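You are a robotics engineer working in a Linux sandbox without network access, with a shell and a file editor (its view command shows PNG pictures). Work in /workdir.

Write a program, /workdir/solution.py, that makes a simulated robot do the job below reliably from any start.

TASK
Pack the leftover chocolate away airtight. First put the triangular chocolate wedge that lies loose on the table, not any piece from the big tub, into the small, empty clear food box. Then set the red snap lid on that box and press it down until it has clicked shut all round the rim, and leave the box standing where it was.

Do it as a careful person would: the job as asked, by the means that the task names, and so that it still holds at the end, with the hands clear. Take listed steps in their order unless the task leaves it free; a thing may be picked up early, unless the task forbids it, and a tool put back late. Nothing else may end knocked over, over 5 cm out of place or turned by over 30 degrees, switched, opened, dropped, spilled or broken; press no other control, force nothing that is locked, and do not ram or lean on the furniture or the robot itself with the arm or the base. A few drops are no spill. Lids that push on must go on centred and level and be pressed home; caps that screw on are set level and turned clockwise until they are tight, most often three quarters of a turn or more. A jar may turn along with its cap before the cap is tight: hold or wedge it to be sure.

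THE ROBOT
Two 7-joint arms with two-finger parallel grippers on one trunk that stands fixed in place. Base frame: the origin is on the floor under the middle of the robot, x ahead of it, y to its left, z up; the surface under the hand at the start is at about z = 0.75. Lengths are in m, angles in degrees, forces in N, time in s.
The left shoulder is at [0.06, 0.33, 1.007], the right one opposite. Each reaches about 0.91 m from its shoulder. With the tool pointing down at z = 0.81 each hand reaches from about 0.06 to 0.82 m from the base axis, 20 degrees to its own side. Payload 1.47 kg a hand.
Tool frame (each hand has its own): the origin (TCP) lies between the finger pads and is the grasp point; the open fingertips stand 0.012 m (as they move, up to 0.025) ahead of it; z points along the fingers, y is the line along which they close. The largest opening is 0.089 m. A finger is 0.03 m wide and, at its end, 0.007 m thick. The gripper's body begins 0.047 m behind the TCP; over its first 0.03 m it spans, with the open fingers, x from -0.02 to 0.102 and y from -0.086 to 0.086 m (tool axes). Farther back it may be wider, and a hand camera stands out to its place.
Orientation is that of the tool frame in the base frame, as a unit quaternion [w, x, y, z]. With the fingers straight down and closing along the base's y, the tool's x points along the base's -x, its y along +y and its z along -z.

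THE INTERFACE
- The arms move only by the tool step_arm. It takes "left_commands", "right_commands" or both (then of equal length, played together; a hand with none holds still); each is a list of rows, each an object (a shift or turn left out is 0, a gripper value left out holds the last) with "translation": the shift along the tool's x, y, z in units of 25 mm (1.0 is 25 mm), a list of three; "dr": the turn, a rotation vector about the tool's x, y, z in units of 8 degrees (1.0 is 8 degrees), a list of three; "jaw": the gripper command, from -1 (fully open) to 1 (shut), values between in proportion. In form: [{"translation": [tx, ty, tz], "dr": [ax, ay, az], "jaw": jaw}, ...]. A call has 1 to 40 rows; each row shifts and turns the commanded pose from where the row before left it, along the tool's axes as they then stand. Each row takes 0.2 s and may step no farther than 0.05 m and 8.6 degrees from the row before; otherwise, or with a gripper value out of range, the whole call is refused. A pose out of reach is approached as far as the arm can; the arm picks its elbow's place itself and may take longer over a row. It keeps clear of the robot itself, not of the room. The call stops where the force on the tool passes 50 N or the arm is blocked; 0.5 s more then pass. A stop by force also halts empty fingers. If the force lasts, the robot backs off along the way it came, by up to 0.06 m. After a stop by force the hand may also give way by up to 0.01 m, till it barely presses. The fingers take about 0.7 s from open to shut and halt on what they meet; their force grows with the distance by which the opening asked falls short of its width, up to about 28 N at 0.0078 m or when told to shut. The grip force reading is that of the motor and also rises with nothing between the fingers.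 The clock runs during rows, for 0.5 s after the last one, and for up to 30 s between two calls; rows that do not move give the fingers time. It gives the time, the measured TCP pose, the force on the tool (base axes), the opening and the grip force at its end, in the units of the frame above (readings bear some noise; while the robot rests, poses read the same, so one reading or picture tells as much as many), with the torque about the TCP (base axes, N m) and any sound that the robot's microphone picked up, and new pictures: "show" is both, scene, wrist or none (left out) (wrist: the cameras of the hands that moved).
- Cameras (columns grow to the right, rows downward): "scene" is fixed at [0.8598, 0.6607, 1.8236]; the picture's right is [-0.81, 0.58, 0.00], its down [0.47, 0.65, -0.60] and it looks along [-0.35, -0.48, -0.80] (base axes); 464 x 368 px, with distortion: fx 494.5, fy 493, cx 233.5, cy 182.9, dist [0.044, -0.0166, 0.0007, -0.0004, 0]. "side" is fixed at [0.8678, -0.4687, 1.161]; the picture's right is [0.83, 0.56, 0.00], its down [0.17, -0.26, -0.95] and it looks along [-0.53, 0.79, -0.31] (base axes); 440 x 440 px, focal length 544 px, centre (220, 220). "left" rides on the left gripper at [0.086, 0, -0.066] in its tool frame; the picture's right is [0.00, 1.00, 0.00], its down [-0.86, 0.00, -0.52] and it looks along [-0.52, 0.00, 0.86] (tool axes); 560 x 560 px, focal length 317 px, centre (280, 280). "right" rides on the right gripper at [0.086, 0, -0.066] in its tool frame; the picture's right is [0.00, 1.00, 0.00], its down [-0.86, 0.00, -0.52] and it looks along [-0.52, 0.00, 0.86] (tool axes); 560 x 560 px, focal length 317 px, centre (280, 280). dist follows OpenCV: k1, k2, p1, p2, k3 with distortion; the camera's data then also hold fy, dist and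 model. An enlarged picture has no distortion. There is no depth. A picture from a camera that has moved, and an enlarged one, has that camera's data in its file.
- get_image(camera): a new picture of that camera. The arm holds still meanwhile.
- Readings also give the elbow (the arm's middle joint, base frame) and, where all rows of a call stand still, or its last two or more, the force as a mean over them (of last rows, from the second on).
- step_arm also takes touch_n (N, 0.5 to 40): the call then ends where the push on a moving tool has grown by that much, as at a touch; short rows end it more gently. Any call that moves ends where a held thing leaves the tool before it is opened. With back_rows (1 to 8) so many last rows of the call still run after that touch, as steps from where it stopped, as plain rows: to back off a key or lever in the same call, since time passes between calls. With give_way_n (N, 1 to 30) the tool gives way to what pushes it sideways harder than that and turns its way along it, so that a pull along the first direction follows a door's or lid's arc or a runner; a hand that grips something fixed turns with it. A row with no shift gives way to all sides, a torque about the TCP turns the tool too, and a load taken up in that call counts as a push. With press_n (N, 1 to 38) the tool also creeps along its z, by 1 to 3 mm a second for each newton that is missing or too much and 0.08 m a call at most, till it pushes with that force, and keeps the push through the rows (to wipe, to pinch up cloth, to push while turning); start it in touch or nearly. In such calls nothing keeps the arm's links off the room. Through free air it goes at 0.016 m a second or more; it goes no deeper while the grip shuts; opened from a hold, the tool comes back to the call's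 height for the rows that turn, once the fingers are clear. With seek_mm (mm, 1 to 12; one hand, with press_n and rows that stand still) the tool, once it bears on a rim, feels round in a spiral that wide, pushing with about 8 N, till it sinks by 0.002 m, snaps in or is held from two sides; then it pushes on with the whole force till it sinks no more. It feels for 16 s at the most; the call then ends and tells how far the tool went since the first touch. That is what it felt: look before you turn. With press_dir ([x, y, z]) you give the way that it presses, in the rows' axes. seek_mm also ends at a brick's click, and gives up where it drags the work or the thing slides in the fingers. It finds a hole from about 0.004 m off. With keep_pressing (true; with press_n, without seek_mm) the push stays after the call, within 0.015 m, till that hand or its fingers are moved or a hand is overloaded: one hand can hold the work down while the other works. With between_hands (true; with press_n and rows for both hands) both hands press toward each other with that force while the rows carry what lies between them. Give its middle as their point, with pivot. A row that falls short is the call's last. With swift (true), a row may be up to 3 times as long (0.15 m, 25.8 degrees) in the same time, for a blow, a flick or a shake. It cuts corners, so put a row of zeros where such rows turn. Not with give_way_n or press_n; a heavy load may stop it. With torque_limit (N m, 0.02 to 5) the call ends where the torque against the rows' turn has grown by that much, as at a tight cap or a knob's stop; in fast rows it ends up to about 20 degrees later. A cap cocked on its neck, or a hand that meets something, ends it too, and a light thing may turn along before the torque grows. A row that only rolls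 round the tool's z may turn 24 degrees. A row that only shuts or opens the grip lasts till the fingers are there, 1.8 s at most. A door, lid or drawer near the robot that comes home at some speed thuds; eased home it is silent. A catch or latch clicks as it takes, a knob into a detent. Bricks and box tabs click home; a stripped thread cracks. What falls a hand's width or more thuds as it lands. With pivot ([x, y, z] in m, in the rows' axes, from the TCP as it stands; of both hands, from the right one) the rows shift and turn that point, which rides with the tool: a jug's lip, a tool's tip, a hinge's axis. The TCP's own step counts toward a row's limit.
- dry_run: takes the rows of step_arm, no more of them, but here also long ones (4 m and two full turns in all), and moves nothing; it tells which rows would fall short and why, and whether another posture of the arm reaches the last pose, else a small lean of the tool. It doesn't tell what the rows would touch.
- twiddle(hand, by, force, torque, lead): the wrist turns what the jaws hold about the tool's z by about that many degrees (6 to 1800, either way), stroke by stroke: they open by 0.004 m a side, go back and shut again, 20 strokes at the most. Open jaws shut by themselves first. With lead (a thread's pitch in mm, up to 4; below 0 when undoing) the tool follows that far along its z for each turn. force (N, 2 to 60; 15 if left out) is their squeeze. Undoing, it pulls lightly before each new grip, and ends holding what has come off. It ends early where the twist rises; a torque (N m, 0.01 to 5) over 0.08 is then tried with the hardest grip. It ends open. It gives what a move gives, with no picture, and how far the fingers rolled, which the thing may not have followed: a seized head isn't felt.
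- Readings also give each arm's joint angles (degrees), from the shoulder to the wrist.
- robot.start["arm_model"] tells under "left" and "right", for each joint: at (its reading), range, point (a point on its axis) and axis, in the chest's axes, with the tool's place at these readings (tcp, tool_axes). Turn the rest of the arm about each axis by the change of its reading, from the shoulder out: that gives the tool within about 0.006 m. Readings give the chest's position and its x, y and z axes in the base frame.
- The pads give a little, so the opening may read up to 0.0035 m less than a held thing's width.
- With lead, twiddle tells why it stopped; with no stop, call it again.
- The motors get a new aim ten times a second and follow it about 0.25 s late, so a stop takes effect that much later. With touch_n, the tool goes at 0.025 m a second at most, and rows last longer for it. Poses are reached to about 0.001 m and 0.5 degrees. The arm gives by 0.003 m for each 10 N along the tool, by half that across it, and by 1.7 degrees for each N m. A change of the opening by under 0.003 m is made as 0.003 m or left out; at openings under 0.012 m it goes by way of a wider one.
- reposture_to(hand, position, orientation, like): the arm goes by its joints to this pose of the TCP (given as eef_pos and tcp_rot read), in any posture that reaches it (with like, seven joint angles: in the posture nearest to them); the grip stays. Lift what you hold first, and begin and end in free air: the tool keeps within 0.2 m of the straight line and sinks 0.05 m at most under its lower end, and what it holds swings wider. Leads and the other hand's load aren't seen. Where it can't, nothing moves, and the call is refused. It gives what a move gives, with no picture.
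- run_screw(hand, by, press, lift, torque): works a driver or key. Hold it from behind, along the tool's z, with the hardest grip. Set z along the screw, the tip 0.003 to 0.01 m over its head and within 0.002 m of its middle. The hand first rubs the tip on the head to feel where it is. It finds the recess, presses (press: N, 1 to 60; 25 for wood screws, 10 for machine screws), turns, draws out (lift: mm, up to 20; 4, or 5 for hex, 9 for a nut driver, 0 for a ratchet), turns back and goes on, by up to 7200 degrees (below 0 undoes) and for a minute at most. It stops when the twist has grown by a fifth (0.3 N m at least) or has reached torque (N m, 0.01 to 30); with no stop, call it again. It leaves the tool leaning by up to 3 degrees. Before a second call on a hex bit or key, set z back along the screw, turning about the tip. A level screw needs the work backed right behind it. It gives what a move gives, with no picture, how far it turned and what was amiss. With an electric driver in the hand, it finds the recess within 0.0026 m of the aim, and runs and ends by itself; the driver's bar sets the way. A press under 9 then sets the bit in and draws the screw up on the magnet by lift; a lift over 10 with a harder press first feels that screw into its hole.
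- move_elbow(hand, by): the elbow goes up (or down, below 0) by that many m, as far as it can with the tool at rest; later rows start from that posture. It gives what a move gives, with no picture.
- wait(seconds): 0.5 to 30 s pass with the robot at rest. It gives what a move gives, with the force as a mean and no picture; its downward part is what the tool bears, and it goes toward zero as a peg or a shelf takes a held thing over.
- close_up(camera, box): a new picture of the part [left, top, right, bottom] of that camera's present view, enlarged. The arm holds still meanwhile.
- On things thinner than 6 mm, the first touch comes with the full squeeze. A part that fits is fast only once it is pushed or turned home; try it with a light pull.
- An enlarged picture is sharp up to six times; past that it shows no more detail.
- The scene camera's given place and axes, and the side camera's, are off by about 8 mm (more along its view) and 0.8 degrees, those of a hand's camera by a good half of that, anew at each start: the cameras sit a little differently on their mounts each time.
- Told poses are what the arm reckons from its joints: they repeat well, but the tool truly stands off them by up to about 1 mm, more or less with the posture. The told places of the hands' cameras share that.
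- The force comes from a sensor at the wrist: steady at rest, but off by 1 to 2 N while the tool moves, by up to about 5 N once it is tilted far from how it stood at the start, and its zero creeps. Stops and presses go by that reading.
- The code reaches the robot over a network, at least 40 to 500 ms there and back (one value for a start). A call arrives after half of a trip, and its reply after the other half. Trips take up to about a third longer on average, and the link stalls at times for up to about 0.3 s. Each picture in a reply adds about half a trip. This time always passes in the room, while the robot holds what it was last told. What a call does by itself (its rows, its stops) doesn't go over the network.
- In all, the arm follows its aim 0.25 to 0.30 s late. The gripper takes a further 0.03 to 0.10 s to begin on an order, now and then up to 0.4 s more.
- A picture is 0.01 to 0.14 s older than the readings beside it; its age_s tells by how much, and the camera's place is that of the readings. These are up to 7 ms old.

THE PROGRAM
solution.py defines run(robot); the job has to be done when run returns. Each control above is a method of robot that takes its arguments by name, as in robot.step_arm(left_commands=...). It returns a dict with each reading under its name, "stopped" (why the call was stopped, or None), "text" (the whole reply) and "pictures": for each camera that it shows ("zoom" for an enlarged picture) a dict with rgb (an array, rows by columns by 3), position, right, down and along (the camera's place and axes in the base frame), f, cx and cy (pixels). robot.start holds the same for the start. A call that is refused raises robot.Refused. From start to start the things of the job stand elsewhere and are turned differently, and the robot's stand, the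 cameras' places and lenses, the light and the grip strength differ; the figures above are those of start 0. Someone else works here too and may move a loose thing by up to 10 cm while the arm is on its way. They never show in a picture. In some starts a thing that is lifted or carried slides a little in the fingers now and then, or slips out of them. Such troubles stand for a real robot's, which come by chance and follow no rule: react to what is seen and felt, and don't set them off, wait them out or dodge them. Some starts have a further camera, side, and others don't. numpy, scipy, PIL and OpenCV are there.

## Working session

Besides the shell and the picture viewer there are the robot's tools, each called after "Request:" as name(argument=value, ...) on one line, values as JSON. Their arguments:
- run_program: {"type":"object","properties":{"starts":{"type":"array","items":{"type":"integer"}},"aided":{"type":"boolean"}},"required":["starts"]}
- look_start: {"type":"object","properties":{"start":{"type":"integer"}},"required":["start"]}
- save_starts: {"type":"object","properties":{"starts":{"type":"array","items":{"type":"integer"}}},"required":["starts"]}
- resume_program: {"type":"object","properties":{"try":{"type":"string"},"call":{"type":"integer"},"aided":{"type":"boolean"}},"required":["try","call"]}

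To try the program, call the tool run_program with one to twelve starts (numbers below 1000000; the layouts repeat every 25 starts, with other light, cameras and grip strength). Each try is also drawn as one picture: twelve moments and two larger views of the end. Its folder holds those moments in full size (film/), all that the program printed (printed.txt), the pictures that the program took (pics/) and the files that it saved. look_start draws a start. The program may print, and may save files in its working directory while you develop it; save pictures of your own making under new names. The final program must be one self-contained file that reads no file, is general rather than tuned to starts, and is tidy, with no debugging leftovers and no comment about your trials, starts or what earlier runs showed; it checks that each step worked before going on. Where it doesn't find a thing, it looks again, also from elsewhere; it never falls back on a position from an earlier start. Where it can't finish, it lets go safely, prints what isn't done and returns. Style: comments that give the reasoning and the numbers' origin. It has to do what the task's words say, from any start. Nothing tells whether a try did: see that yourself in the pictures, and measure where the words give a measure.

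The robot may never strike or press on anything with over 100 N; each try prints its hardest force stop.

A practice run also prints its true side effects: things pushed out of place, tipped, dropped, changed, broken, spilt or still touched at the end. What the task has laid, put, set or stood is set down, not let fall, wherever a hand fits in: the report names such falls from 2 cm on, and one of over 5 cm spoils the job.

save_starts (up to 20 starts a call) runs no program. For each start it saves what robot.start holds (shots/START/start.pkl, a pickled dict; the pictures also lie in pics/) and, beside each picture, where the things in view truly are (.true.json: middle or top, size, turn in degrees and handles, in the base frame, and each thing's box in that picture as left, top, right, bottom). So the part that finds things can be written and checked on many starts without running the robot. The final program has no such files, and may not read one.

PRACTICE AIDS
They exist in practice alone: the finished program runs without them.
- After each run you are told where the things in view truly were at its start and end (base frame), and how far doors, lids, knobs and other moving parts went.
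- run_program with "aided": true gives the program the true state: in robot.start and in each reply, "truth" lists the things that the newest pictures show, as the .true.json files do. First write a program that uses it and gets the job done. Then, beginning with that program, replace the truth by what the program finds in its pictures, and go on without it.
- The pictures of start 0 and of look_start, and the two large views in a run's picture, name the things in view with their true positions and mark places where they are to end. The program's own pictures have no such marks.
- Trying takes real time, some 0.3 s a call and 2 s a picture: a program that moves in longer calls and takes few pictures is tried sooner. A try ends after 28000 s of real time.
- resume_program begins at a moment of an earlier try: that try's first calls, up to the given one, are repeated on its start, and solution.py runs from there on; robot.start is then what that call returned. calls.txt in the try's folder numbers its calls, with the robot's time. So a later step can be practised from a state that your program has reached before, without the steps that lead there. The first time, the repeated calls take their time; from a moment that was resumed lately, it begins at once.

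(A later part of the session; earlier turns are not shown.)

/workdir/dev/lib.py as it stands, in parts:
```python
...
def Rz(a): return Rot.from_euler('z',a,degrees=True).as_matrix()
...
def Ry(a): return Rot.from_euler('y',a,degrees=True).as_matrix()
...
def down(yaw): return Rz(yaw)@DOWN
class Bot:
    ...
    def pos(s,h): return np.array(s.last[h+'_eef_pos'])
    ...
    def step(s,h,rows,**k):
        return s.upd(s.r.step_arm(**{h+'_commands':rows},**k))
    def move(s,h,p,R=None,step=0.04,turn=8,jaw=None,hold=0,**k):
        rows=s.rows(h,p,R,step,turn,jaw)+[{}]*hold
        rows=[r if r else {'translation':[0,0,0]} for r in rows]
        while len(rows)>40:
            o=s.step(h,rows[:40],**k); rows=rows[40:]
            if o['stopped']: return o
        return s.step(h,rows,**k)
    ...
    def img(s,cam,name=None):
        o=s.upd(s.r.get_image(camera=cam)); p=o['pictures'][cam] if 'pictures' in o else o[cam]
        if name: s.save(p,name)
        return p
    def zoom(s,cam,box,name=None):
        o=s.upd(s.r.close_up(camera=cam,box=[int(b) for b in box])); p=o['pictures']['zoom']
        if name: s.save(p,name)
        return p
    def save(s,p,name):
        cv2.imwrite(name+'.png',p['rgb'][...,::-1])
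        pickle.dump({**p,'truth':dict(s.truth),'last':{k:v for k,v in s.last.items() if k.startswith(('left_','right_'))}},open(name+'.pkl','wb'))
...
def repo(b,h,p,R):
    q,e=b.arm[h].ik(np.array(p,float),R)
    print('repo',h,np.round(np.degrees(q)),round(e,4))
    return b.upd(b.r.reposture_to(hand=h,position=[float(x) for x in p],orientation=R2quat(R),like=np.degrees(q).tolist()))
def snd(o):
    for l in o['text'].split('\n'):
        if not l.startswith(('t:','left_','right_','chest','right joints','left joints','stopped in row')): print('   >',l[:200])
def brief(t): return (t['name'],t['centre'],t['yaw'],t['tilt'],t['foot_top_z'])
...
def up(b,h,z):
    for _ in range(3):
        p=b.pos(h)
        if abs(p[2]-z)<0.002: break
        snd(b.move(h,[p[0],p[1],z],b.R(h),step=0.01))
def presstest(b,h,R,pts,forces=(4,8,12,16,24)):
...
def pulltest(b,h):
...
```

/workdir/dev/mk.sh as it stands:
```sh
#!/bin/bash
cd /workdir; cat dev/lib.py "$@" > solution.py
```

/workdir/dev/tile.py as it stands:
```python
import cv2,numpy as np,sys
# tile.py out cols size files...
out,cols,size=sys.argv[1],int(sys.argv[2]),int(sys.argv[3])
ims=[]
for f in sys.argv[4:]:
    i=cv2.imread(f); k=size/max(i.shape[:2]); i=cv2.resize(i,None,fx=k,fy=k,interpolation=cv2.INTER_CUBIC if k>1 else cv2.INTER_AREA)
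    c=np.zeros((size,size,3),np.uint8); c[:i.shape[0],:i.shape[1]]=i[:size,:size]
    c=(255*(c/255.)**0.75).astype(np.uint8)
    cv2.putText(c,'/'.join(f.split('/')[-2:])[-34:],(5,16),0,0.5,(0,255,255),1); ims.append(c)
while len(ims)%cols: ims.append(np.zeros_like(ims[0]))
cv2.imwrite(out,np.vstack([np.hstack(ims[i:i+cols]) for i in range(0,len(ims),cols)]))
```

```bash
cd /workdir; cat > dev/e12.py <<'E'
def run(robot):
    b=Bot(robot); h='right'
    R=b.R(h)
    up(b,h,0.86); b.img('side'); print(brief(b.truth['lid']))
    pulltest(b,h)
    presstest(b,h,R,[(0,0)])
E
dev/mk.sh dev/e12.py
```

```text
(no output)
```

Request:
resume_program(try="009_start7", call=27, aided=true)

```text
start 7: the program ran to its end; ended at 66 s after 25 calls; force stops 0; side effects: none; picture: runs/018_start7/film.png
truly, at the start (base frame, m): chocolate wedge middle [0.677, 0.218, 0.761], turned -1.0 degrees; food box middle [0.524, 0.045, 0.78], turned 93.0 degrees; lid middle [0.495, -0.2, 0.768], turned -90.0 degrees
truly, at the end (base frame, m): chocolate wedge middle [0.677, 0.218, 0.761], turned -1.0 degrees; food box middle [0.527, 0.046, 0.78], turned 94.0 degrees; lid middle [0.527, 0.046, 0.809], turned -86.0 degrees; chopping board middle [0.858, 0.275, 0.754], turned -93.0 degrees; label strip middle [0.852, -0.212, 0.751], its own corners [[0.8, -0.181, 0.75], [0.804, -0.249, 0.75], [0.904, -0.243, 0.75], [0.9, -0.176, 0.75]], 100% lying open; label sheet middle [0.953, -0.016, 0.75], its own corners [[0.751, 0.128, 0.75], [0.757, -0.169, 0.751], [1.155, -0.161, 0.75], [1.149, 0.136, 0.75]], 100% lying open
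('lid', [0.525, 0.045, 0.811], -86.0, 0, [0.802, 0.819])
pull [-0.1  0.  -0.4] ([0.525, 0.044, 0.818], -86.0, 0, [0.809, 0.826]) ([0.525, 0.044, 0.78], 94.0, 0)
after ([0.526, 0.045, 0.811], -86.0, 0, [0.802, 0.819]) ([0.526, 0.044, 0.78], 94.0, 0)
at 12 snap
(0, 0) [0.8397 0.8395 0.8391 0.8381 0.8381 0.838 ] ([0.527, 0.046, 0.809], -86.0, 0, [0.801, 0.818]) ([0.527, 0.046, 0.78], 94.0, 0)
```

Request:
resume_program(try="009_start7", call=28, aided=true)

```text
start 7: the program ran to its end; ended at 68 s after 25 calls; force stops 0; side effects: none; picture: runs/019_start7/film.png
truly, at the start (base frame, m): chocolate wedge middle [0.677, 0.218, 0.761], turned -1.0 degrees; food box middle [0.524, 0.045, 0.78], turned 93.0 degrees; lid middle [0.495, -0.2, 0.768], turned -90.0 degrees
truly, at the end (base frame, m): chocolate wedge middle [0.677, 0.218, 0.761], turned -1.0 degrees; food box middle [0.527, 0.045, 0.78], turned 94.0 degrees; lid middle [0.527, 0.045, 0.811], turned -86.0 degrees; chopping board middle [0.858, 0.275, 0.754], turned -93.0 degrees; label strip middle [0.852, -0.212, 0.751], its own corners [[0.8, -0.181, 0.75], [0.804, -0.249, 0.75], [0.904, -0.243, 0.75], [0.9, -0.176, 0.75]], 100% lying open; label sheet middle [0.953, -0.016, 0.75], its own corners [[0.751, 0.128, 0.75], [0.757, -0.169, 0.751], [1.155, -0.161, 0.75], [1.149, 0.136, 0.75]], 100% lying open
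   > heard: snap
('lid', [0.525, 0.045, 0.811], -86.0, 0, [0.802, 0.819])
pull [-0.1 -0.2 -1.1] ([0.525, 0.046, 0.816], -86.0, 0, [0.808, 0.825]) ([0.525, 0.046, 0.786], 93.0, 0)
after ([0.526, 0.045, 0.811], -86.0, 0, [0.802, 0.819]) ([0.526, 0.045, 0.78], 94.0, 0)
(0, 0) [0.8396 0.8395 0.8393 0.8392 0.8393 0.8391] ([0.527, 0.045, 0.811], -86.0, 0, [0.802, 0.819]) ([0.527, 0.045, 0.78], 94.0, 0)
```

```bash
cd /workdir; cat > dev/e13.py <<'E'
def run(robot):
    b=Bot(robot); h='right'
    b.img('side'); R=b.R(h); p0=b.pos(h)
    byaw=b.truth['food box']['yaw']
    def rel():
        b.img(h); L=b.truth['lid']; B=b.truth['food box']
        return 'rel',np.round(1000*Rz(-byaw)@(np.array(L['centre'])-B['centre']),1).tolist(),'tilt',L['tilt'],B['tilt'],'yaw',L['yaw'],B['yaw'],'box',B['centre'][:2]
    C=np.zeros(3)
    def go(d,step=0.001):
        nonlocal C
        d=np.array(d,float); n=max(1,int(np.ceil(np.linalg.norm(d-C)/step)))
        o=b.step(h,[{'translation':(R.T@(d-C)/n/0.025).tolist()}]*n); C=d; snd(o)
        return np.round(1000*(b.pos(h)-p0-C),1), np.round(Rot.from_matrix(b.R(h)@R.T).as_rotvec(degrees=True),1)
    for d in ([0,0.005],[0,-0.005],[0,0.0054],[0,-0.0054],[0,0],[0.005,0],[-0.005,0],[0.0054,0],[-0.0054,0],[0,0]):
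        print('play',d,*go(Rz(byaw)@[d[0],d[1],0]),*rel())
    go([0,0,0.03],0.003)
    for k in range(10): print(*go([0,0,0.03+0.001*k]))
    for k in range(6): print(*go([0.01*(k%2),0,0.04],0.01))
    for k in range(4): print(*go([0.01,0,0.04],0.01))
    for k in range(6): print(*go([0.01,0.0003*k,0.04],0.01))
E
dev/mk.sh dev/e13.py
```

```text
(no output)
```

Request:
resume_program(try="013_start7", call=44, aided=true)

```text
start 7: the program ran to its end; ended at 89 s after 48 calls; force stops 0; side effects: food box/cap is still touched; picture: runs/020_start7/film.png
truly, at the start (base frame, m): chocolate wedge middle [0.677, 0.218, 0.761], turned -1.0 degrees; food box middle [0.524, 0.045, 0.78], turned 93.0 degrees; lid middle [0.495, -0.2, 0.768], turned -90.0 degrees
truly, at the end (base frame, m): chocolate wedge middle [0.677, 0.218, 0.761], turned -1.0 degrees; food box middle [0.526, 0.044, 0.78], turned 93.0 degrees; lid middle [0.535, 0.046, 0.853], turned -87.0 degrees; chopping board middle [0.858, 0.275, 0.754], turned -93.0 degrees
play [0, 0.005] [ 0.4 -0.2 -0.6] [0.1 0.4 0. ] rel [0.0, 0.0, 33.0] tilt 0 0 yaw -87.0 93.0 box [0.52, 0.045]
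play [0, -0.005] [ 0.3  0.2 -0.5] [-0.   0.5 -0. ] rel [-0.1, -1.0, 33.0] tilt 0 0 yaw -87.0 93.0 box [0.529, 0.045]
play [0, 0.0054] [-0.  -0.4 -0.3] [-0.   0.5  0.1] rel [0.1, 1.0, 33.0] tilt 0 0 yaw -87.0 93.0 box [0.52, 0.045]
play [0, -0.0054] [ 0.6 -0.5 -0.7] [-0.   0.5 -0. ] rel [-0.1, -1.0, 33.0] tilt 0 0 yaw -87.0 93.0 box [0.53, 0.045]
play [0, 0] [0.7 0.1 0.2] [-0.   0.5 -0. ] rel [0.1, 1.0, 34.0] tilt 0 0 yaw -87.0 93.0 box [0.526, 0.045]
play [0.005, 0] [ 0.8  0.  -0.1] [-0.   0.5 -0. ] rel [0.0, 0.0, 33.0] tilt 0 0 yaw -87.0 93.0 box [0.525, 0.05]
play [-0.005, 0] [ 0.6  0.2 -0.1] [0.1 0.4 0. ] rel [-1.0, 0.1, 34.0] tilt 0 0 yaw -87.0 93.0 box [0.525, 0.041]
play [0.0054, 0] [ 0.6 -0.3 -0.5] [-0.   0.5 -0. ] rel [0.0, 0.0, 33.0] tilt 0 0 yaw -87.0 93.0 box [0.525, 0.05]
play [-0.0054, 0] [ 1.2 -0.6  0. ] [0.1 0.4 0. ] rel [-1.0, 0.1, 34.0] tilt 0 0 yaw -87.0 93.0 box [0.526, 0.04]
play [0, 0] [ 1.1 -0.8 -0.7] [-0.   0.5 -0. ] rel [0.0, 0.0, 33.0] tilt 0 0 yaw -87.0 93.0 box [0.526, 0.044]
[ 0.6 -0.8  0.2] [-0.   0.5 -0. ]
[ 0.7 -0.8  0. ] [-0.   0.5 -0. ]
[ 0.7 -0.9  0. ] [-0.   0.5 -0. ]
[ 0.7 -0.7 -0.1] [-0.   0.5 -0. ]
[ 0.8 -0.8  0. ] [0.1 0.4 0. ]
[ 0.7 -0.8  0.2] [0.1 0.4 0. ]
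[ 0.7 -0.9  0. ] [0.1 0.4 0. ]
[ 0.9 -0.9 -0.1] [-0.   0.5 -0. ]
[ 0.7 -0.6  0.2] [-0.   0.5 -0. ]
[ 0.7 -0.6  0. ] [-0.   0.5 -0. ]
[ 0.6 -0.6 -0.1] [-0.   0.5 -0. ]
[ 0.8 -0.8  0.1] [0.1 0.4 0. ]
[ 0.8 -0.5 -0.5] [0.1 0.4 0. ]
[ 0.8 -0.9 -0.4] [-0.   0.5 -0. ]
[ 0.4 -0.8 -0.4] [-0.   0.5 -0. ]
[ 0.7 -0.7  0.2] [-0.   0.5 -0. ]
[ 0.4 -0.7  0.1] [-0.   0.5 -0. ]
[ 0.4 -0.7  0.1] [-0.   0.5 -0. ]
[ 0.4 -0.7  0.1] [-0.   0.5 -0. ]
[ 0.4 -0.7  0.1] [-0.   0.5 -0. ]
[ 0.4 -0.7  0.1] [-0.   0.5 -0. ]
[ 0.4 -1.   0.1] [-0.   0.5 -0. ]
[0.4 0.1 0.1] [-0.   0.5 -0. ]
[ 0.4 -0.4 -0.1] [-0.   0.5 -0. ]
[ 0.4 -0.7 -0.1] [-0.   0.5 -0. ]
[ 0.9 -0.3 -0.1] [0.1 0.4 0. ]
```

```bash
cd /workdir; head -10 runs/020*/printed.txt
```

```text
play [0, 0.005] [ 0.4 -0.2 -0.6] [0.1 0.4 0. ] rel [0.0, 0.0, 33.0] tilt 0 0 yaw -87.0 93.0 box [0.52, 0.045]
play [0, -0.005] [ 0.3  0.2 -0.5] [-0.   0.5 -0. ] rel [-0.1, -1.0, 33.0] tilt 0 0 yaw -87.0 93.0 box [0.529, 0.045]
play [0, 0.0054] [-0.  -0.4 -0.3] [-0.   0.5  0.1] rel [0.1, 1.0, 33.0] tilt 0 0 yaw -87.0 93.0 box [0.52, 0.045]
play [0, -0.0054] [ 0.6 -0.5 -0.7] [-0.   0.5 -0. ] rel [-0.1, -1.0, 33.0] tilt 0 0 yaw -87.0 93.0 box [0.53, 0.045]
play [0, 0] [0.7 0.1 0.2] [-0.   0.5 -0. ] rel [0.1, 1.0, 34.0] tilt 0 0 yaw -87.0 93.0 box [0.526, 0.045]
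play [0.005, 0] [ 0.8  0.  -0.1] [-0.   0.5 -0. ] rel [0.0, 0.0, 33.0] tilt 0 0 yaw -87.0 93.0 box [0.525, 0.05]
play [-0.005, 0] [ 0.6  0.2 -0.1] [0.1 0.4 0. ] rel [-1.0, 0.1, 34.0] tilt 0 0 yaw -87.0 93.0 box [0.525, 0.041]
play [0.0054, 0] [ 0.6 -0.3 -0.5] [-0.   0.5 -0. ] rel [0.0, 0.0, 33.0] tilt 0 0 yaw -87.0 93.0 box [0.525, 0.05]
play [-0.0054, 0] [ 1.2 -0.6  0. ] [0.1 0.4 0. ] rel [-1.0, 0.1, 34.0] tilt 0 0 yaw -87.0 93.0 box [0.526, 0.04]
play [0, 0] [ 1.1 -0.8 -0.7] [-0.   0.5 -0. ] rel [0.0, 0.0, 33.0] tilt 0 0 yaw -87.0 93.0 box [0.526, 0.044]
```

```bash
cd /workdir; python3 - <<'E'
import pickle,collections
c=collections.Counter()
for s in range(40):
    d=pickle.load(open(f'shots/{s}/start.pkl','rb'))
    for k in ('left','right','scene','side'):
        p=d[k]; c[(k,p['rgb'].shape,'dist' in p,p.get('model'), round(p['f']) if k in('left','right') else 0, p['cx'] if k in('left','right') else 0)]+=1
for k,v in sorted(c.items(),key=str): print(k,v)
E
cat >> dev/lib.py <<'E'
CAM=np.array([0.086,0,-0.066])
def campose(X,dist,yaw,lean):
    """tool pose whose camera looks at X from dist, lean degrees off the vertical (31.2: tool upright)"""
    R=down(yaw)@Ry(31.2-lean)
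    along=R@np.array([-0.518,0,0.855])
    return np.array(X)-dist*along-R@CAM,R
E
cat > dev/e14.py <<'E'
def run(robot):
    b=Bot(robot); T=dict(b.truth); h='left'
    repo(b,'right',[0.35,-0.5,1.05],down(180))
    for name,z,d in (('food box',0.8,0.22),('chocolate wedge',0.765,0.19)):
        X=np.array(T[name]['centre']); X[2]=z
        for i,(yaw,lean) in enumerate(((180,0),(90,0),(180,40),(100,45),(-110,45),(40,31))):
            p,R=campose(X,d,yaw,lean)
            repo(b,h,p+[0,0,0.05],R); b.move(h,p,R)
            b.img(h,name[:4]+str(i))
            r=140 if name=='food box' else 80
            b.zoom(h,[280-r,280-r,280+r,280+r],name[:4]+str(i)+'z')
            b.move(h,p+[0,0,0.05],R)
    repo(b,h,[0.35,0.5,1.05],down(180)); h='right'
    X=np.array(T['lid']['centre'])
    for i,(yaw,lean) in enumerate(((180,0),(-90,0),(180,40),(-90,45),(110,55),(-140,60))):
        p,R=campose(X,0.22,yaw,lean)
        repo(b,h,p+[0,0,0.05],R); b.move(h,p,R)
        b.img(h,'lid'+str(i)); r=140
        b.zoom(h,[280-r,280-r,280+r,280+r],'lid'+str(i)+'z')
        b.move(h,p+[0,0,0.05],R)
E
dev/mk.sh dev/e14.py
```

```text
Traceback (most recent call last):
  File "<stdin>", line 6, in <module>
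KeyError: 'left'
```

Request:
run_program(starts=[12], aided=true)

```text
start 12: the program crashed; ended at 123 s after 88 calls; force stops 0; side effects: none; picture: runs/021_start12/film.png
truly, at the start (base frame, m): chocolate wedge middle [0.603, 0.267, 0.761], turned -103.0 degrees; food box middle [0.451, 0.043, 0.78], turned 92.0 degrees; lid middle [0.55, -0.14, 0.768], turned -90.0 degrees
truly, at the end (base frame, m): chocolate wedge middle [0.603, 0.267, 0.761], turned -103.0 degrees; food box middle [0.451, 0.043, 0.78], turned 92.0 degrees; lid middle [0.55, -0.14, 0.768], turned -90.0 degrees; label strip middle [0.802, -0.262, 0.751], its own corners [[0.75, -0.231, 0.75], [0.754, -0.299, 0.75], [0.854, -0.293, 0.75], [0.85, -0.226, 0.75]], 100% lying open; kitchen scale middle [0.775, -0.49, 0.759], turned -90.0 degrees; kitchen scale tare button middle [0.689, -0.545, 0.769], slid to -0.0 (shut 0.0, open 0.002); foil wrapper middle [0.871, -0.033, 0.751], its own corners [[0.821, -0.037, 0.751], [0.86, -0.082, 0.751], [0.921, -0.03, 0.751], [0.881, 0.016, 0.751]], 100% lying open; foil wrapper middle [0.868, -0.027, 0.751], its own corners [[0.819, -0.019, 0.751], [0.847, -0.072, 0.751], [0.917, -0.035, 0.75], [0.889, 0.018, 0.751]], 100% lying open; foil wrapper middle [0.874, -0.035, 0.751], its own corners [[0.824, -0.033, 0.751], [0.858, -0.082, 0.751], [0.924, -0.038, 0.751], [0.89, 0.012, 0.751]], 100% lying open; label sheet middle [0.903, -0.066, 0.75], its own corners [[0.701, 0.078, 0.75], [0.707, -0.219, 0.751], [1.105, -0.211, 0.75], [1.099, 0.086, 0.75]], 100% lying open; gold pouch middle [0.934, -0.202, 0.751], its own corners [[0.866, -0.164, 0.751], [0.872, -0.25, 0.75], [1.002, -0.241, 0.75], [0.996, -0.155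, 0.75]], 100% lying open; gold pouch middle [0.938, -0.152, 0.751], its own corners [[0.867, -0.121, 0.75], [0.881, -0.206, 0.751], [1.009, -0.183, 0.751], [0.995, -0.099, 0.751]], 100% lying open; gold pouch middle [0.941, -0.16, 0.751], its own corners [[0.868, -0.132, 0.751], [0.886, -0.216, 0.751], [1.013, -0.189, 0.75], [0.996, -0.105, 0.751]], 100% lying open; gold pouch middle [0.945, -0.172, 0.752], its own corners [[0.871, -0.149, 0.752], [0.894, -0.231, 0.751], [1.019, -0.195, 0.75], [0.996, -0.113, 0.751]], 100% lying open
truly, parts that move: kitchen scale tare button slides from 0 (shut) to 2 (open) mm: -0 at the start, -0 to -0 on the way, -0 at the end; cartridge lever slides from 0 (shut) to 34 (open) mm: 34 at the start, 34 to 34 on the way, 34 at the end; gas knob turns from 0 (shut) to 170 (open) degrees: 0 at the start, 0 to 0 on the way, 0 at the end; cartridge cover turns from 0 (shut) to 100 (open) degrees: -0 at the start, -0 to -0 on the way, -0 at the end
repo right [-30. -28.  -0. 130.   0.  78. -30.] 0.0
repo left [ 46. -16.  -0. 141. -37.  38.  73.] 0.0
repo left [ 21.  -8.   0. 132.  38.  51. -92.] 0.0
repo left [31. 16.  0. 95.  5. 76. 30.] 0.0
repo left [ 44.  20.  -0.  90.  -8.  81. -34.] 0.0
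repo left [ 24.   0.   0. 119.  16.  61.  86.] 0.0
repo left [  39.    2.    0.  114.    0.   64. -101.] 0.0
repo left [  5.  -1.   0. 143. -22.   8.  26.] 0.0
repo left [  -9.   21.    0.  103.   34.   65. -116.] 0.0
repo left [ 6. 30.  0. 84.  1. 74.  6.] 0.0
repo left [ 15.  24.  -0.  95. -14.  67. -59.] 0.0
repo left [-2. 23.  0. 96. 14. 66. 62.] 0.0
repo left [   7.   16.    0.  106.    0.   58. -133.] 0.0
repo left [-30. -28.  -0. 130.  -0.  78. -30.] 0.0
repo right [ 24.  -8.   0. 142. -36.  21.  55.] 0.0
repo right [   6.    8.    0.  117.   37.   58. -106.] 0.0
repo right [18. 28. -0. 84.  3. 77. 18.] 0.0
repo right [ 31.  22.  -0.  93. -12.  72. -54.] 0.0
repo right [  4.  19.   0. 102.  25.  68.  63.] 0.0
repo right [ 27.  67.  -0.  21.  -7. 119. -15.] 0.0232
Traceback (most recent call last):
  File "solution.py", line 164, in run
    repo(b,h,p+[0,0,0.05],R); b.move(h,p,R)
    ~~~~^^^^^^^^^^^^^^^^^^^^
  File "solution.py", line 107, in repo
    return b.upd(b.r.reposture_to(hand=h,position=[float(x) for x in p],orientation=R2quat(R),like=np.degrees(q).tolist()))
                 ~~~~~~~~~~~~~~~~^^^^^^^^^^^^^^^^^^^^^^^^^^^^^^^^^^^^^^^^^^^^^^^^^^^^^^^^^^^^^^^^^^^^^^^^^^^^^^^^^^^^^^^^^
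Refused: it found no way there; nothing moved
```

```bash
cd /workdir/runs/021*;  python3 ../../dev/tile.py ../../view/a.png 3 600 food?z.png;  python3 ../../dev/tile.py ../../view/b.png 3 500 choc?z.png; python3 ../../dev/tile.py ../../view/c.png 3 500 lid?z.png
```

```text
(no output)
```

View /workdir/view/a.png

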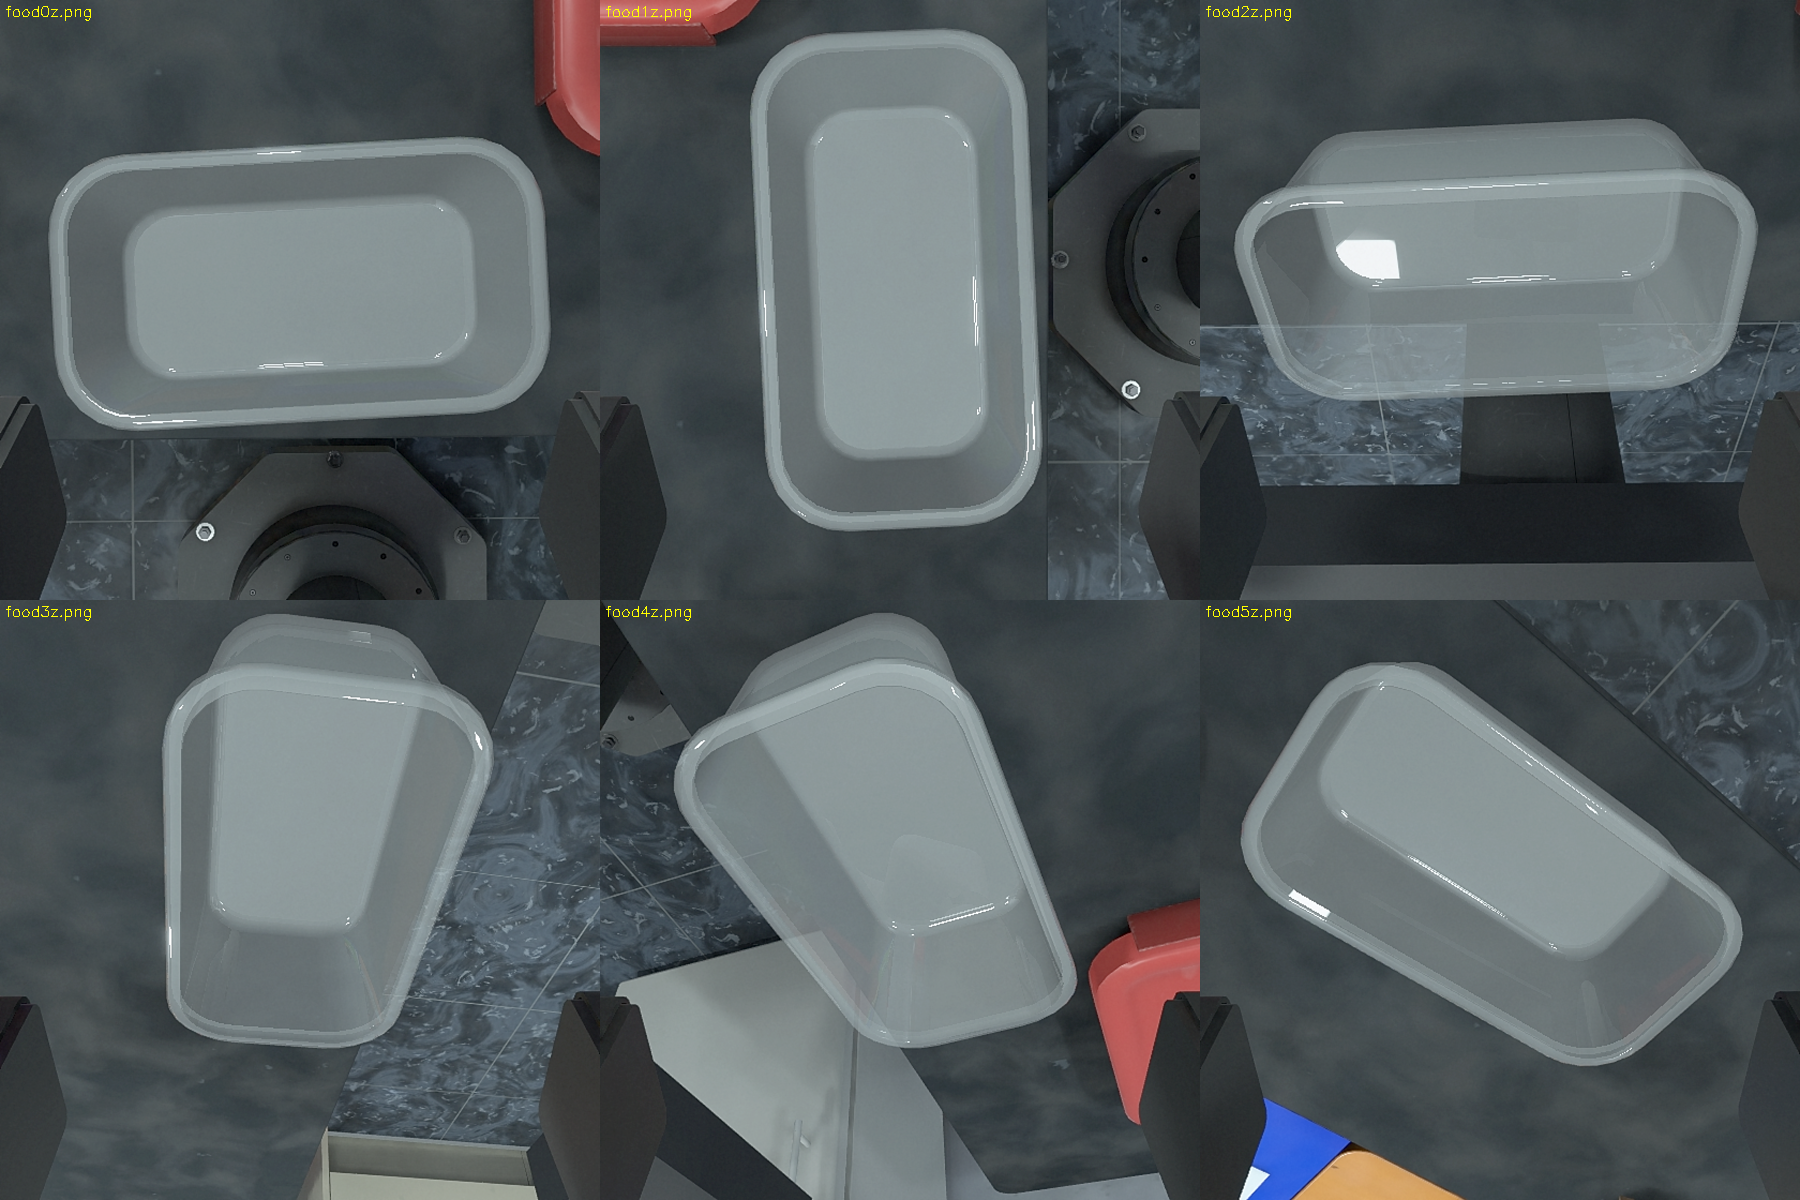

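View /workdir/view/b.png

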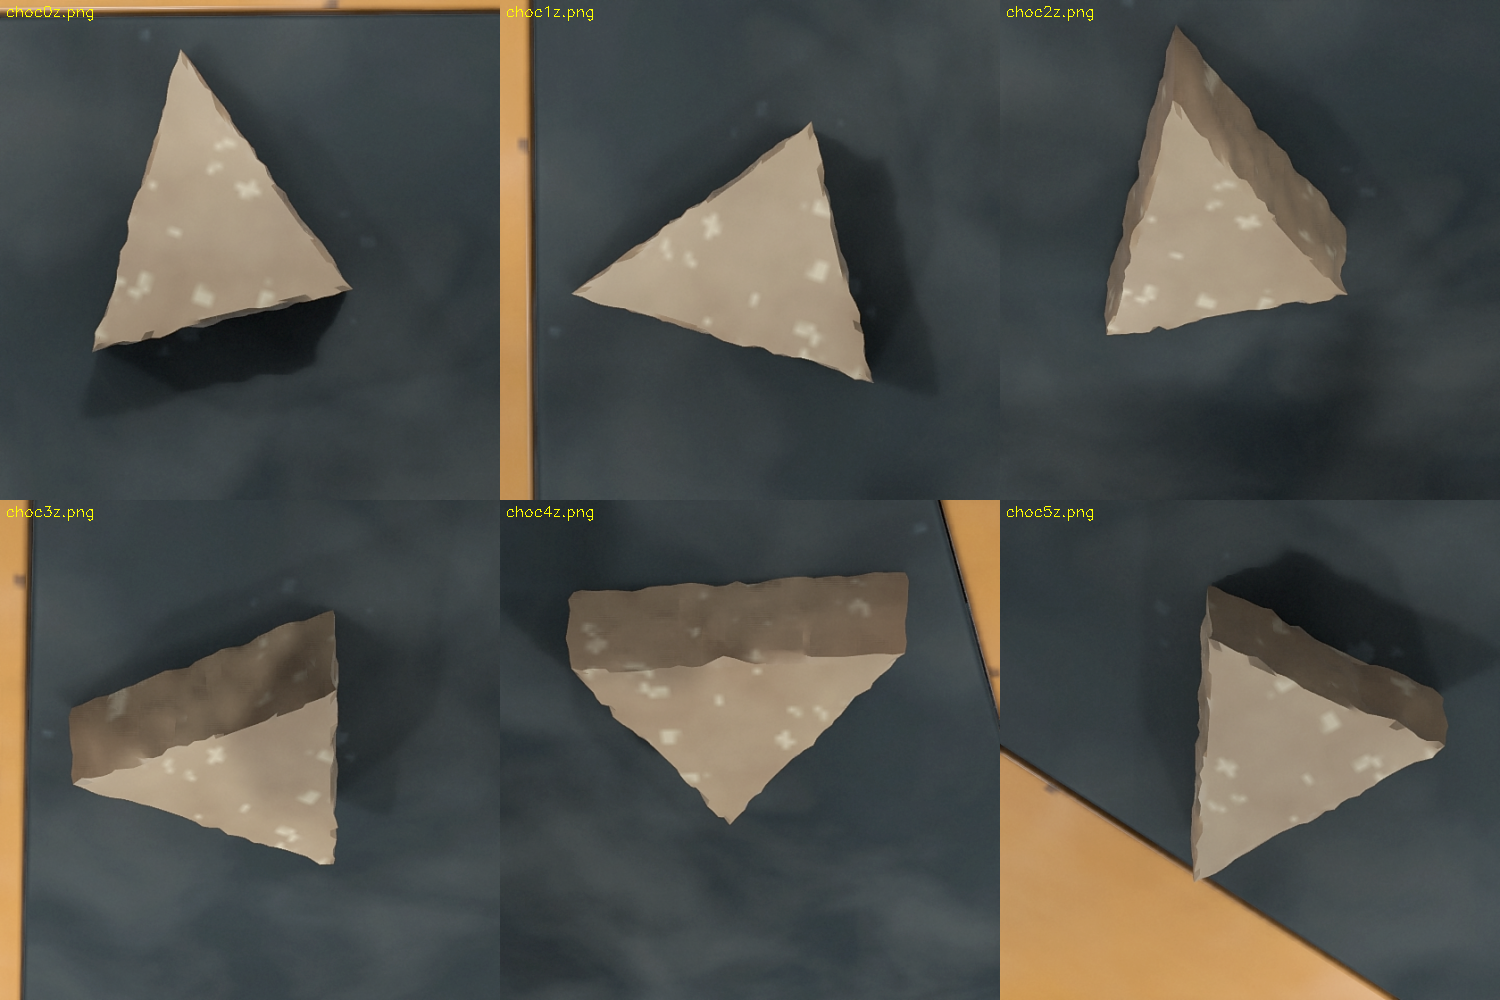

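View /workdir/view/c.png

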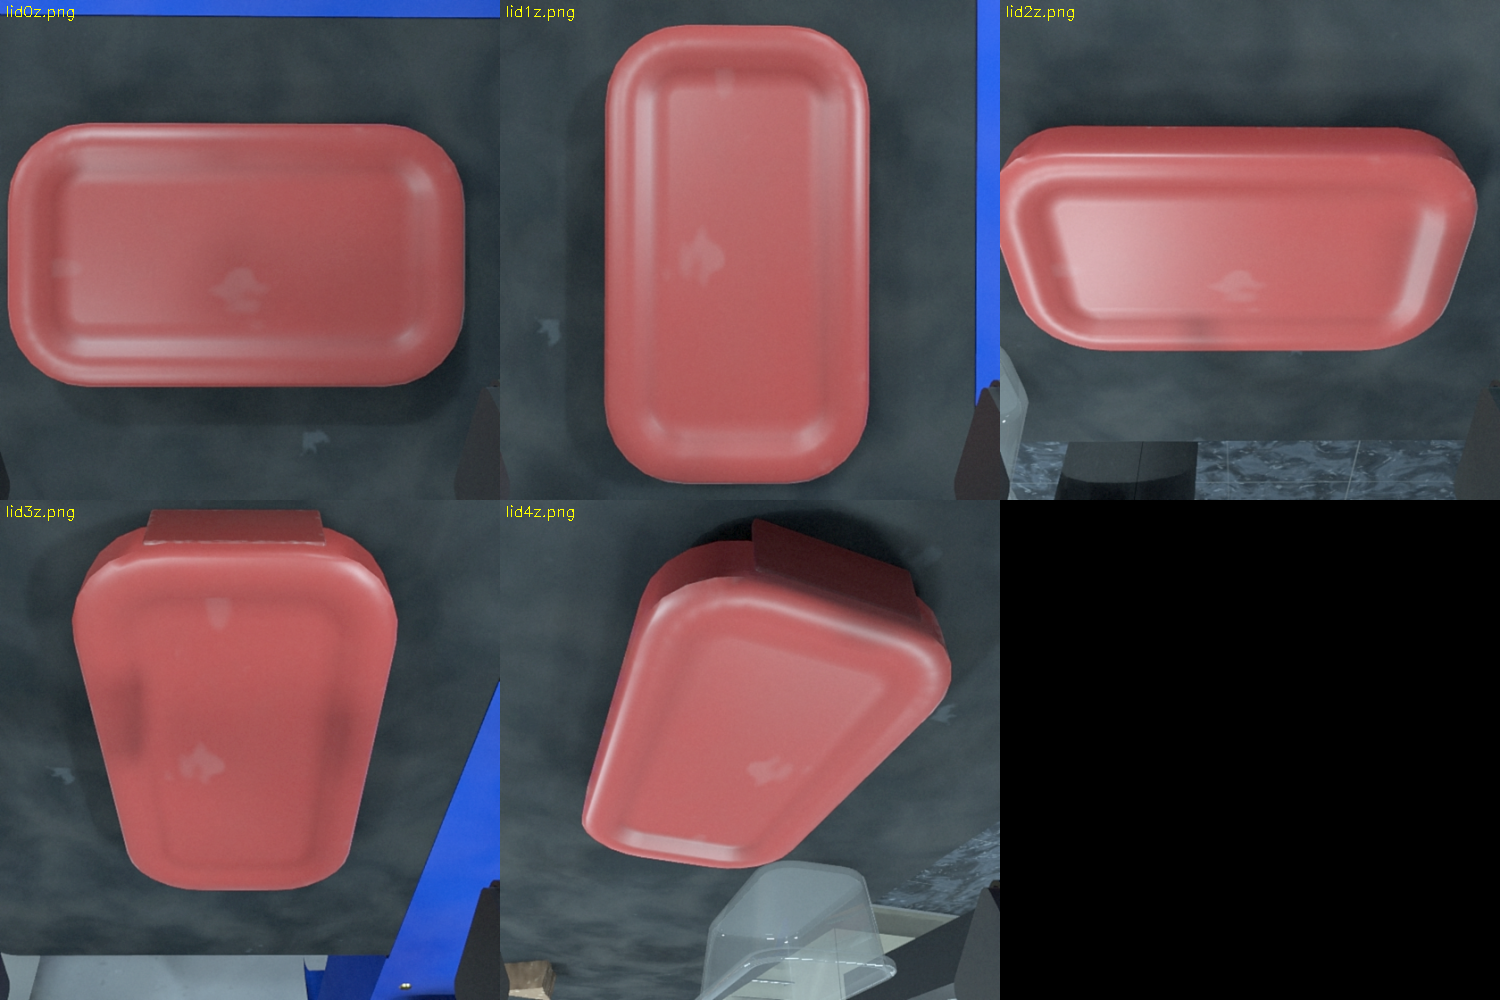

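```bash
cd /workdir; python3 - <<'E'
import pickle,collections,numpy as np
c=collections.Counter()
for s in range(40):
    d=pickle.load(open(f'shots/{s}/start.pkl','rb'))
    d=d.get('pictures',d)
    for k in ('left','right','scene','side'):
        if k not in d: c[(k,'none')]+=1; continue
        p=d[k]; c[(k,p['rgb'].shape,'dist' in p,p.get('model'), round(p['f']) if k in('left','right') else 0, p['cx'] if k in('left','right') else 0)]+=1
for k,v in sorted(c.items(),key=str): print(k,v)
for n in ('food0','food0z','choc0z'):
    p=pickle.load(open(f'runs/021_start12/{n}.pkl','rb')); print({k:(v if k!='rgb' else v.shape) for k,v in p.items() if k not in('truth','last')})
p=pickle.load(open(f'runs/003_start18/lid_side.pkl','rb')); print({k:(v if k!='rgb' else v.shape) for k,v in p.items() if k not in('truth','last')})
E
cat > dev/shape.py <<'E'
import sys; sys.path.insert(0,'dev')
from lib import *
from scipy.optimize import least_squares
from scipy.ndimage import map_coordinates, gaussian_filter1d
def loop(a,b,r,z):
    P=[];N=[]
    for sx,sy,a0 in ((1,1,0),(-1,1,90),(-1,-1,180),(1,-1,270)):
        for t in np.radians(a0+np.arange(7.5,90,15)):
            n=np.array([np.cos(t),np.sin(t)]); P.append(np.array([sx*(a-r),sy*(b-r)])+r*n); N.append(n)
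    for s in (1,-1):
        for u in np.linspace(-0.95,0.95,28): P.append([u*(a-r),s*b]); N.append([0,s])
        for u in np.linspace(-0.9,0.9,12): P.append([s*a,u*(b-r)]); N.append([s,0])
    P=np.array(P);N=np.array(N,float)
    return np.c_[P,np.full(len(P),z)],np.c_[N,np.zeros(len(P))]
def cam(p,m):
    A=np.c_[p['right'],p['down'],p['along']]; A=Rot.from_matrix(A).as_matrix()
    return p['position']+A@m[:3],A@Rot.from_rotvec(m[3:]).as_matrix()
def pj(p,m,X):
    c,A=cam(p,m); d=(X-c)@A
    return np.c_[p['cx']-.5+p['f']*d[:,0]/d[:,2],p['cy']-.5+p['f']*d[:,1]/d[:,2]]
def sil(p,m,loops,pose):
    R=Rz(pose[2]); t=np.array([pose[0],pose[1],0.75])
    U=np.array([pj(p,m,P@R.T+t) for P,N in loops]); P,N=loops[0]
    T=np.cross([0,0,1],N); d=pj(p,m,(P+1e-4*T)@R.T+t)-U[0]; n=np.c_[-d[:,1],d[:,0]]; n/=np.linalg.norm(n,axis=1)[:,None]
    k=np.argmax((U*n).sum(2),0)
    return U[k,np.arange(len(k))],n,k
def edges(ch,u,n,L,sign=1):
    s=np.arange(-L-3,L+3.01,0.5); S=u[:,None]+s[None,:,None]*n[:,None]
    t=np.c_[-n[:,1],n[:,0]]
    V=sum(map_coordinates(ch,[(S+k*t[:,None])[...,1],(S+k*t[:,None])[...,0]],order=1,mode='nearest') for k in (-2,-1,0,1,2))/5
    G=-sign*gaussian_filter1d(V,1.5,axis=1,order=1)[:,6:-6]*2; s=s[6:-6]
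    k=np.clip(G.argmax(1),1,len(s)-2); i=np.arange(len(k)); a,b,c=G[i,k-1],G[i,k],G[i,k+1]
    off=s[k]+0.25*np.clip((a-c)/np.minimum(a-2*b+c,-1e-6),-2,2)
    ok=(u.min(1)>L)&(u.max(1)<ch.shape[0]-L)&(b>2)
    return off,ok
def study(names,hand_chan,mk,s0,pose0,sign=1,m0=None,tag='x',fixm=False):
    pics=[pickle.load(open(n,'rb')) for n in names]; chs=[hand_chan(p['rgb'].astype(np.float32)) for p in pics]
    x=np.r_[np.zeros(6) if m0 is None else m0,pose0,s0]; x0=x.copy()
    for L in ((30,20,12,6,4,3,3) if m0 is None else (6,4,3,3)):
        obs=[]
        for p,ch in zip(pics,chs):
            u,n,k=sil(p,x[:6],mk(x[9:]),x[6:9]); off,ok=edges(ch,u,n,L,sign); obs.append((u+off[:,None]*n,ok))
        def res(x):
            r=[]
            for p,(m,ok) in zip(pics,obs):
                u,n,k=sil(p,x[:6],mk(x[9:]),x[6:9]); r.append(((u-m)*n).sum(1)[ok])
            return np.r_[np.concatenate(r),(x[:6]-x0[:6])/np.array([.004]*3+[.008]*3)*(1000 if fixm else 0.3),(x[9:]-s0)/(0.0001 if L>10 else 0.01),(x[6:9]-pose0)/[0.001,0.001,1]*(1000 if fixm else 0)]
        o=least_squares(res,x,loss='soft_l1',f_scale=max(0.5,L/10),x_scale=np.r_[[.001]*3,[.003]*3,.001,.001,.3,[.001]*len(s0)]); x=o.x
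    print('mount mm',np.round(x[:3]*1000,2),'deg',np.round(np.degrees(x[3:6]),2),'pose',np.round(x[6:9],4),'shape',np.round(x[9:]*1000,2),'med',np.median(np.abs(o.fun)))
    ims=[]
    for p,(m,ok) in zip(pics,obs):
        u,n,k=sil(p,x[:6],mk(x[9:]),x[6:9]); im=cv2.resize(p['rgb'][...,::-1],None,fx=2,fy=2)
        print('   ',np.round(np.percentile(((u-m)*n).sum(1)[ok],[10,50,90]),2),ok.sum(),np.bincount(k))
        for q in u: cv2.circle(im,tuple(np.round(q*2+.5).astype(int)),2,(0,255,0),-1)
        ims.append(im)
    cv2.imwrite(f'view/fit_{tag}.png',np.hstack(ims[:2]) )
    return x
if __name__=='__main__':
    D='runs/021_start12/'
    B=[D+f'food{i}z.pkl' for i in range(6)]
    x=study(B,lambda i:i.min(2),lambda s:[loop(s[0],s[1],s[2],s[3]),loop(s[0],s[1],s[2],s[4]),loop(s[0]-0.0015,s[1]-0.0015,s[2]-0.0015,0.061)],np.array([.081,.045,.022,.0595,.057]),np.array([0.451,0.043,92.]),tag='box')
    print('inner'); study(B[:2],lambda i:i.min(2),lambda s:[loop(s[0],s[1],s[2],0.060)],np.array([.0765,.0405,.018]),x[6:9],sign=-1,m0=x[:6],fixm=True,tag='in')
    print('floor'); study(B[:2],lambda i:i.min(2),lambda s:[loop(s[0],s[1],s[2],0.003)],np.array([.072,.036,.016]),x[6:9],m0=x[:6],fixm=True,tag='fl')
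    Ls=[D+f'lid{i}z.pkl' for i in range(5)]
    def mk(s):
        out=[loop(s[0],s[1],s[2],s[3]),loop(s[0],s[1],s[2],s[4]),loop(s[0]-s[5],s[1]-s[5],s[2]-s[5],0.027)]
        P,N=out[0]; tab=np.abs(N[:,0])>0.95
        Q=P.copy(); Q[tab,0]=np.sign(Q[tab,0])*s[6]; Q[tab,2]=s[7]; Q2=Q.copy(); Q2[tab,2]=s[8]
        return out+[(Q,N),(Q2,N)]
    y=study(Ls,lambda i:i[...,0]-i[...,1],mk,np.array([.084,.049,.026,.010,.024,.003,.085,0.0,0.02]),np.array([0.55,-0.14,-90.]),tag='lid')
    y=study(Ls,lambda i:i[...,0],mk,np.array([.084,.049,.026,.010,.024,.003,.085,0.0,0.02]),np.array([0.55,-0.14,-90.]),tag='lid')
    np.save('dev/m12.npy',x[:6])
E
python3 dev/shape.py
```

```text
('left', (560, 560, 3), False, None, 317, 280.0) 40
('right', (560, 560, 3), False, None, 317, 280.0) 40
('scene', (368, 464, 3), True, 'radial', 0, 0) 40
('side', (440, 440, 3), False, None, 0, 0) 40
{'position': array([0.4516, 0.0426, 1.0144]), 'right': array([ 6.e-04, -1.e+00, -1.e-03]), 'down': array([-1.e+00, -6.e-04, -2.e-04]), 'along': array([ 2.e-04,  1.e-03, -1.e+00]), 'f': 317.4, 'cx': 280.0, 'cy': 280.0, 'age_s': 0.05, 'rgb': (560, 560, 3)}
{'position': array([0.4517, 0.0427, 1.0146]), 'right': array([ 8.e-04, -1.e+00, -7.e-04]), 'down': array([-1.e+00, -8.e-04, -2.e-04]), 'along': array([ 3.e-04,  7.e-04, -1.e+00]), 'f': 634.9, 'cx': 280.0, 'cy': 280.0, 'age_s': 0.037, 'rgb': (560, 560, 3)}
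{'position': array([0.6045, 0.2673, 0.9491]), 'right': array([ 0.0019, -1.    ,  0.0026]), 'down': array([-1.0e+00, -1.9e-03,  6.0e-04]), 'along': array([-6.0e-04, -2.6e-03, -1.0e+00]), 'f': 1111.0, 'cx': 280.0, 'cy': 280.0, 'age_s': 0.048, 'rgb': (560, 560, 3)}
{'position': array([ 1.061 , -0.8865,  1.3155]), 'right': array([0.8211, 0.5708, 0.    ]), 'down': array([ 0.1907, -0.2743, -0.9425]), 'along': array([-0.538 ,  0.7739, -0.3341]), 'f': 1773.0, 'cx': 290.4, 'cy': -184.8, 'age_s': 0.041, 'rgb': (440, 440, 3)}
mount mm [ -1.65   4.59 -18.42] deg [-0.37  0.34  0.08] pose [4.51100e-01 4.29000e-02 9.30306e+01] shape [81.64 45.39 26.59 59.25 55.87] med 0.3224798752932879
    [-0.72  0.01  0.93] 104 [104]
    [-0.41  0.01  0.62] 104 [104]
    [-0.33  0.07  0.68] 104 [32 36 36]
    [-0.43  0.16  0.65] 104 [62 21 21]
    [-0.61 -0.2   0.51] 104 [35 49 20]
    [-0.87 -0.17  0.71] 104 [65 34  5]
inner
mount mm [ -1.65   4.59 -18.42] deg [-0.37  0.34  0.08] pose [4.51100e-01 4.29000e-02 9.30306e+01] shape [75.26 40.11 22.02] med 0.4002051388554827
    [-0.98 -0.1   0.91] 104 [104]
    [-0.57  0.01  0.47] 104 [104]
floor
mount mm [ -1.65   4.59 -18.42] deg [-0.37  0.34  0.08] pose [4.51100e-01 4.29000e-02 9.30306e+01] shape [71.53 35.09 21.6 ] med 0.22580114686818709
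    [-1.51 -0.02  0.7 ] 104 [104]
    [-0.76 -0.02  0.8 ] 104 [104]
mount mm [ 1.42 -1.41 -1.77] deg [ 0.02  0.81 -0.2 ] pose [  0.5504  -0.1404 -89.8108] shape [86.69 50.05 30.82  9.14 24.5   2.49 86.55 -1.83 20.  ] med 0.14901066854694145
    [-0.17 -0.02  0.25] 104 [  0 104]
    [-0.27 -0.04  0.29] 104 [  0 104]
    [-0.25 -0.04  0.39] 97 [35 33 36]
    [-0.38  0.01  0.47] 104 [ 6 64 20 14]
    [-0.24 -0.07  0.28] 104 [35 33 22 14]
mount mm [ 1.88 -1.21 -2.37] deg [ 0.08  0.7  -0.04] pose [  0.5504  -0.1405 -90.0011] shape [87.08 50.17 31.26  9.2  24.75  2.83 87.56 -0.28 20.  ] med 0.1236988159101748
    [-0.1   0.03  0.25] 104 [  0 104]
    [-0.16  0.06  0.31] 104 [  0 104]
    [-0.37 -0.13  0.18] 96 [35 69]
    [-0.34 -0.07  0.2 ] 104 [ 6 66 18 14]
    [-0.14  0.02  0.33] 104 [35 35 20 14]
```

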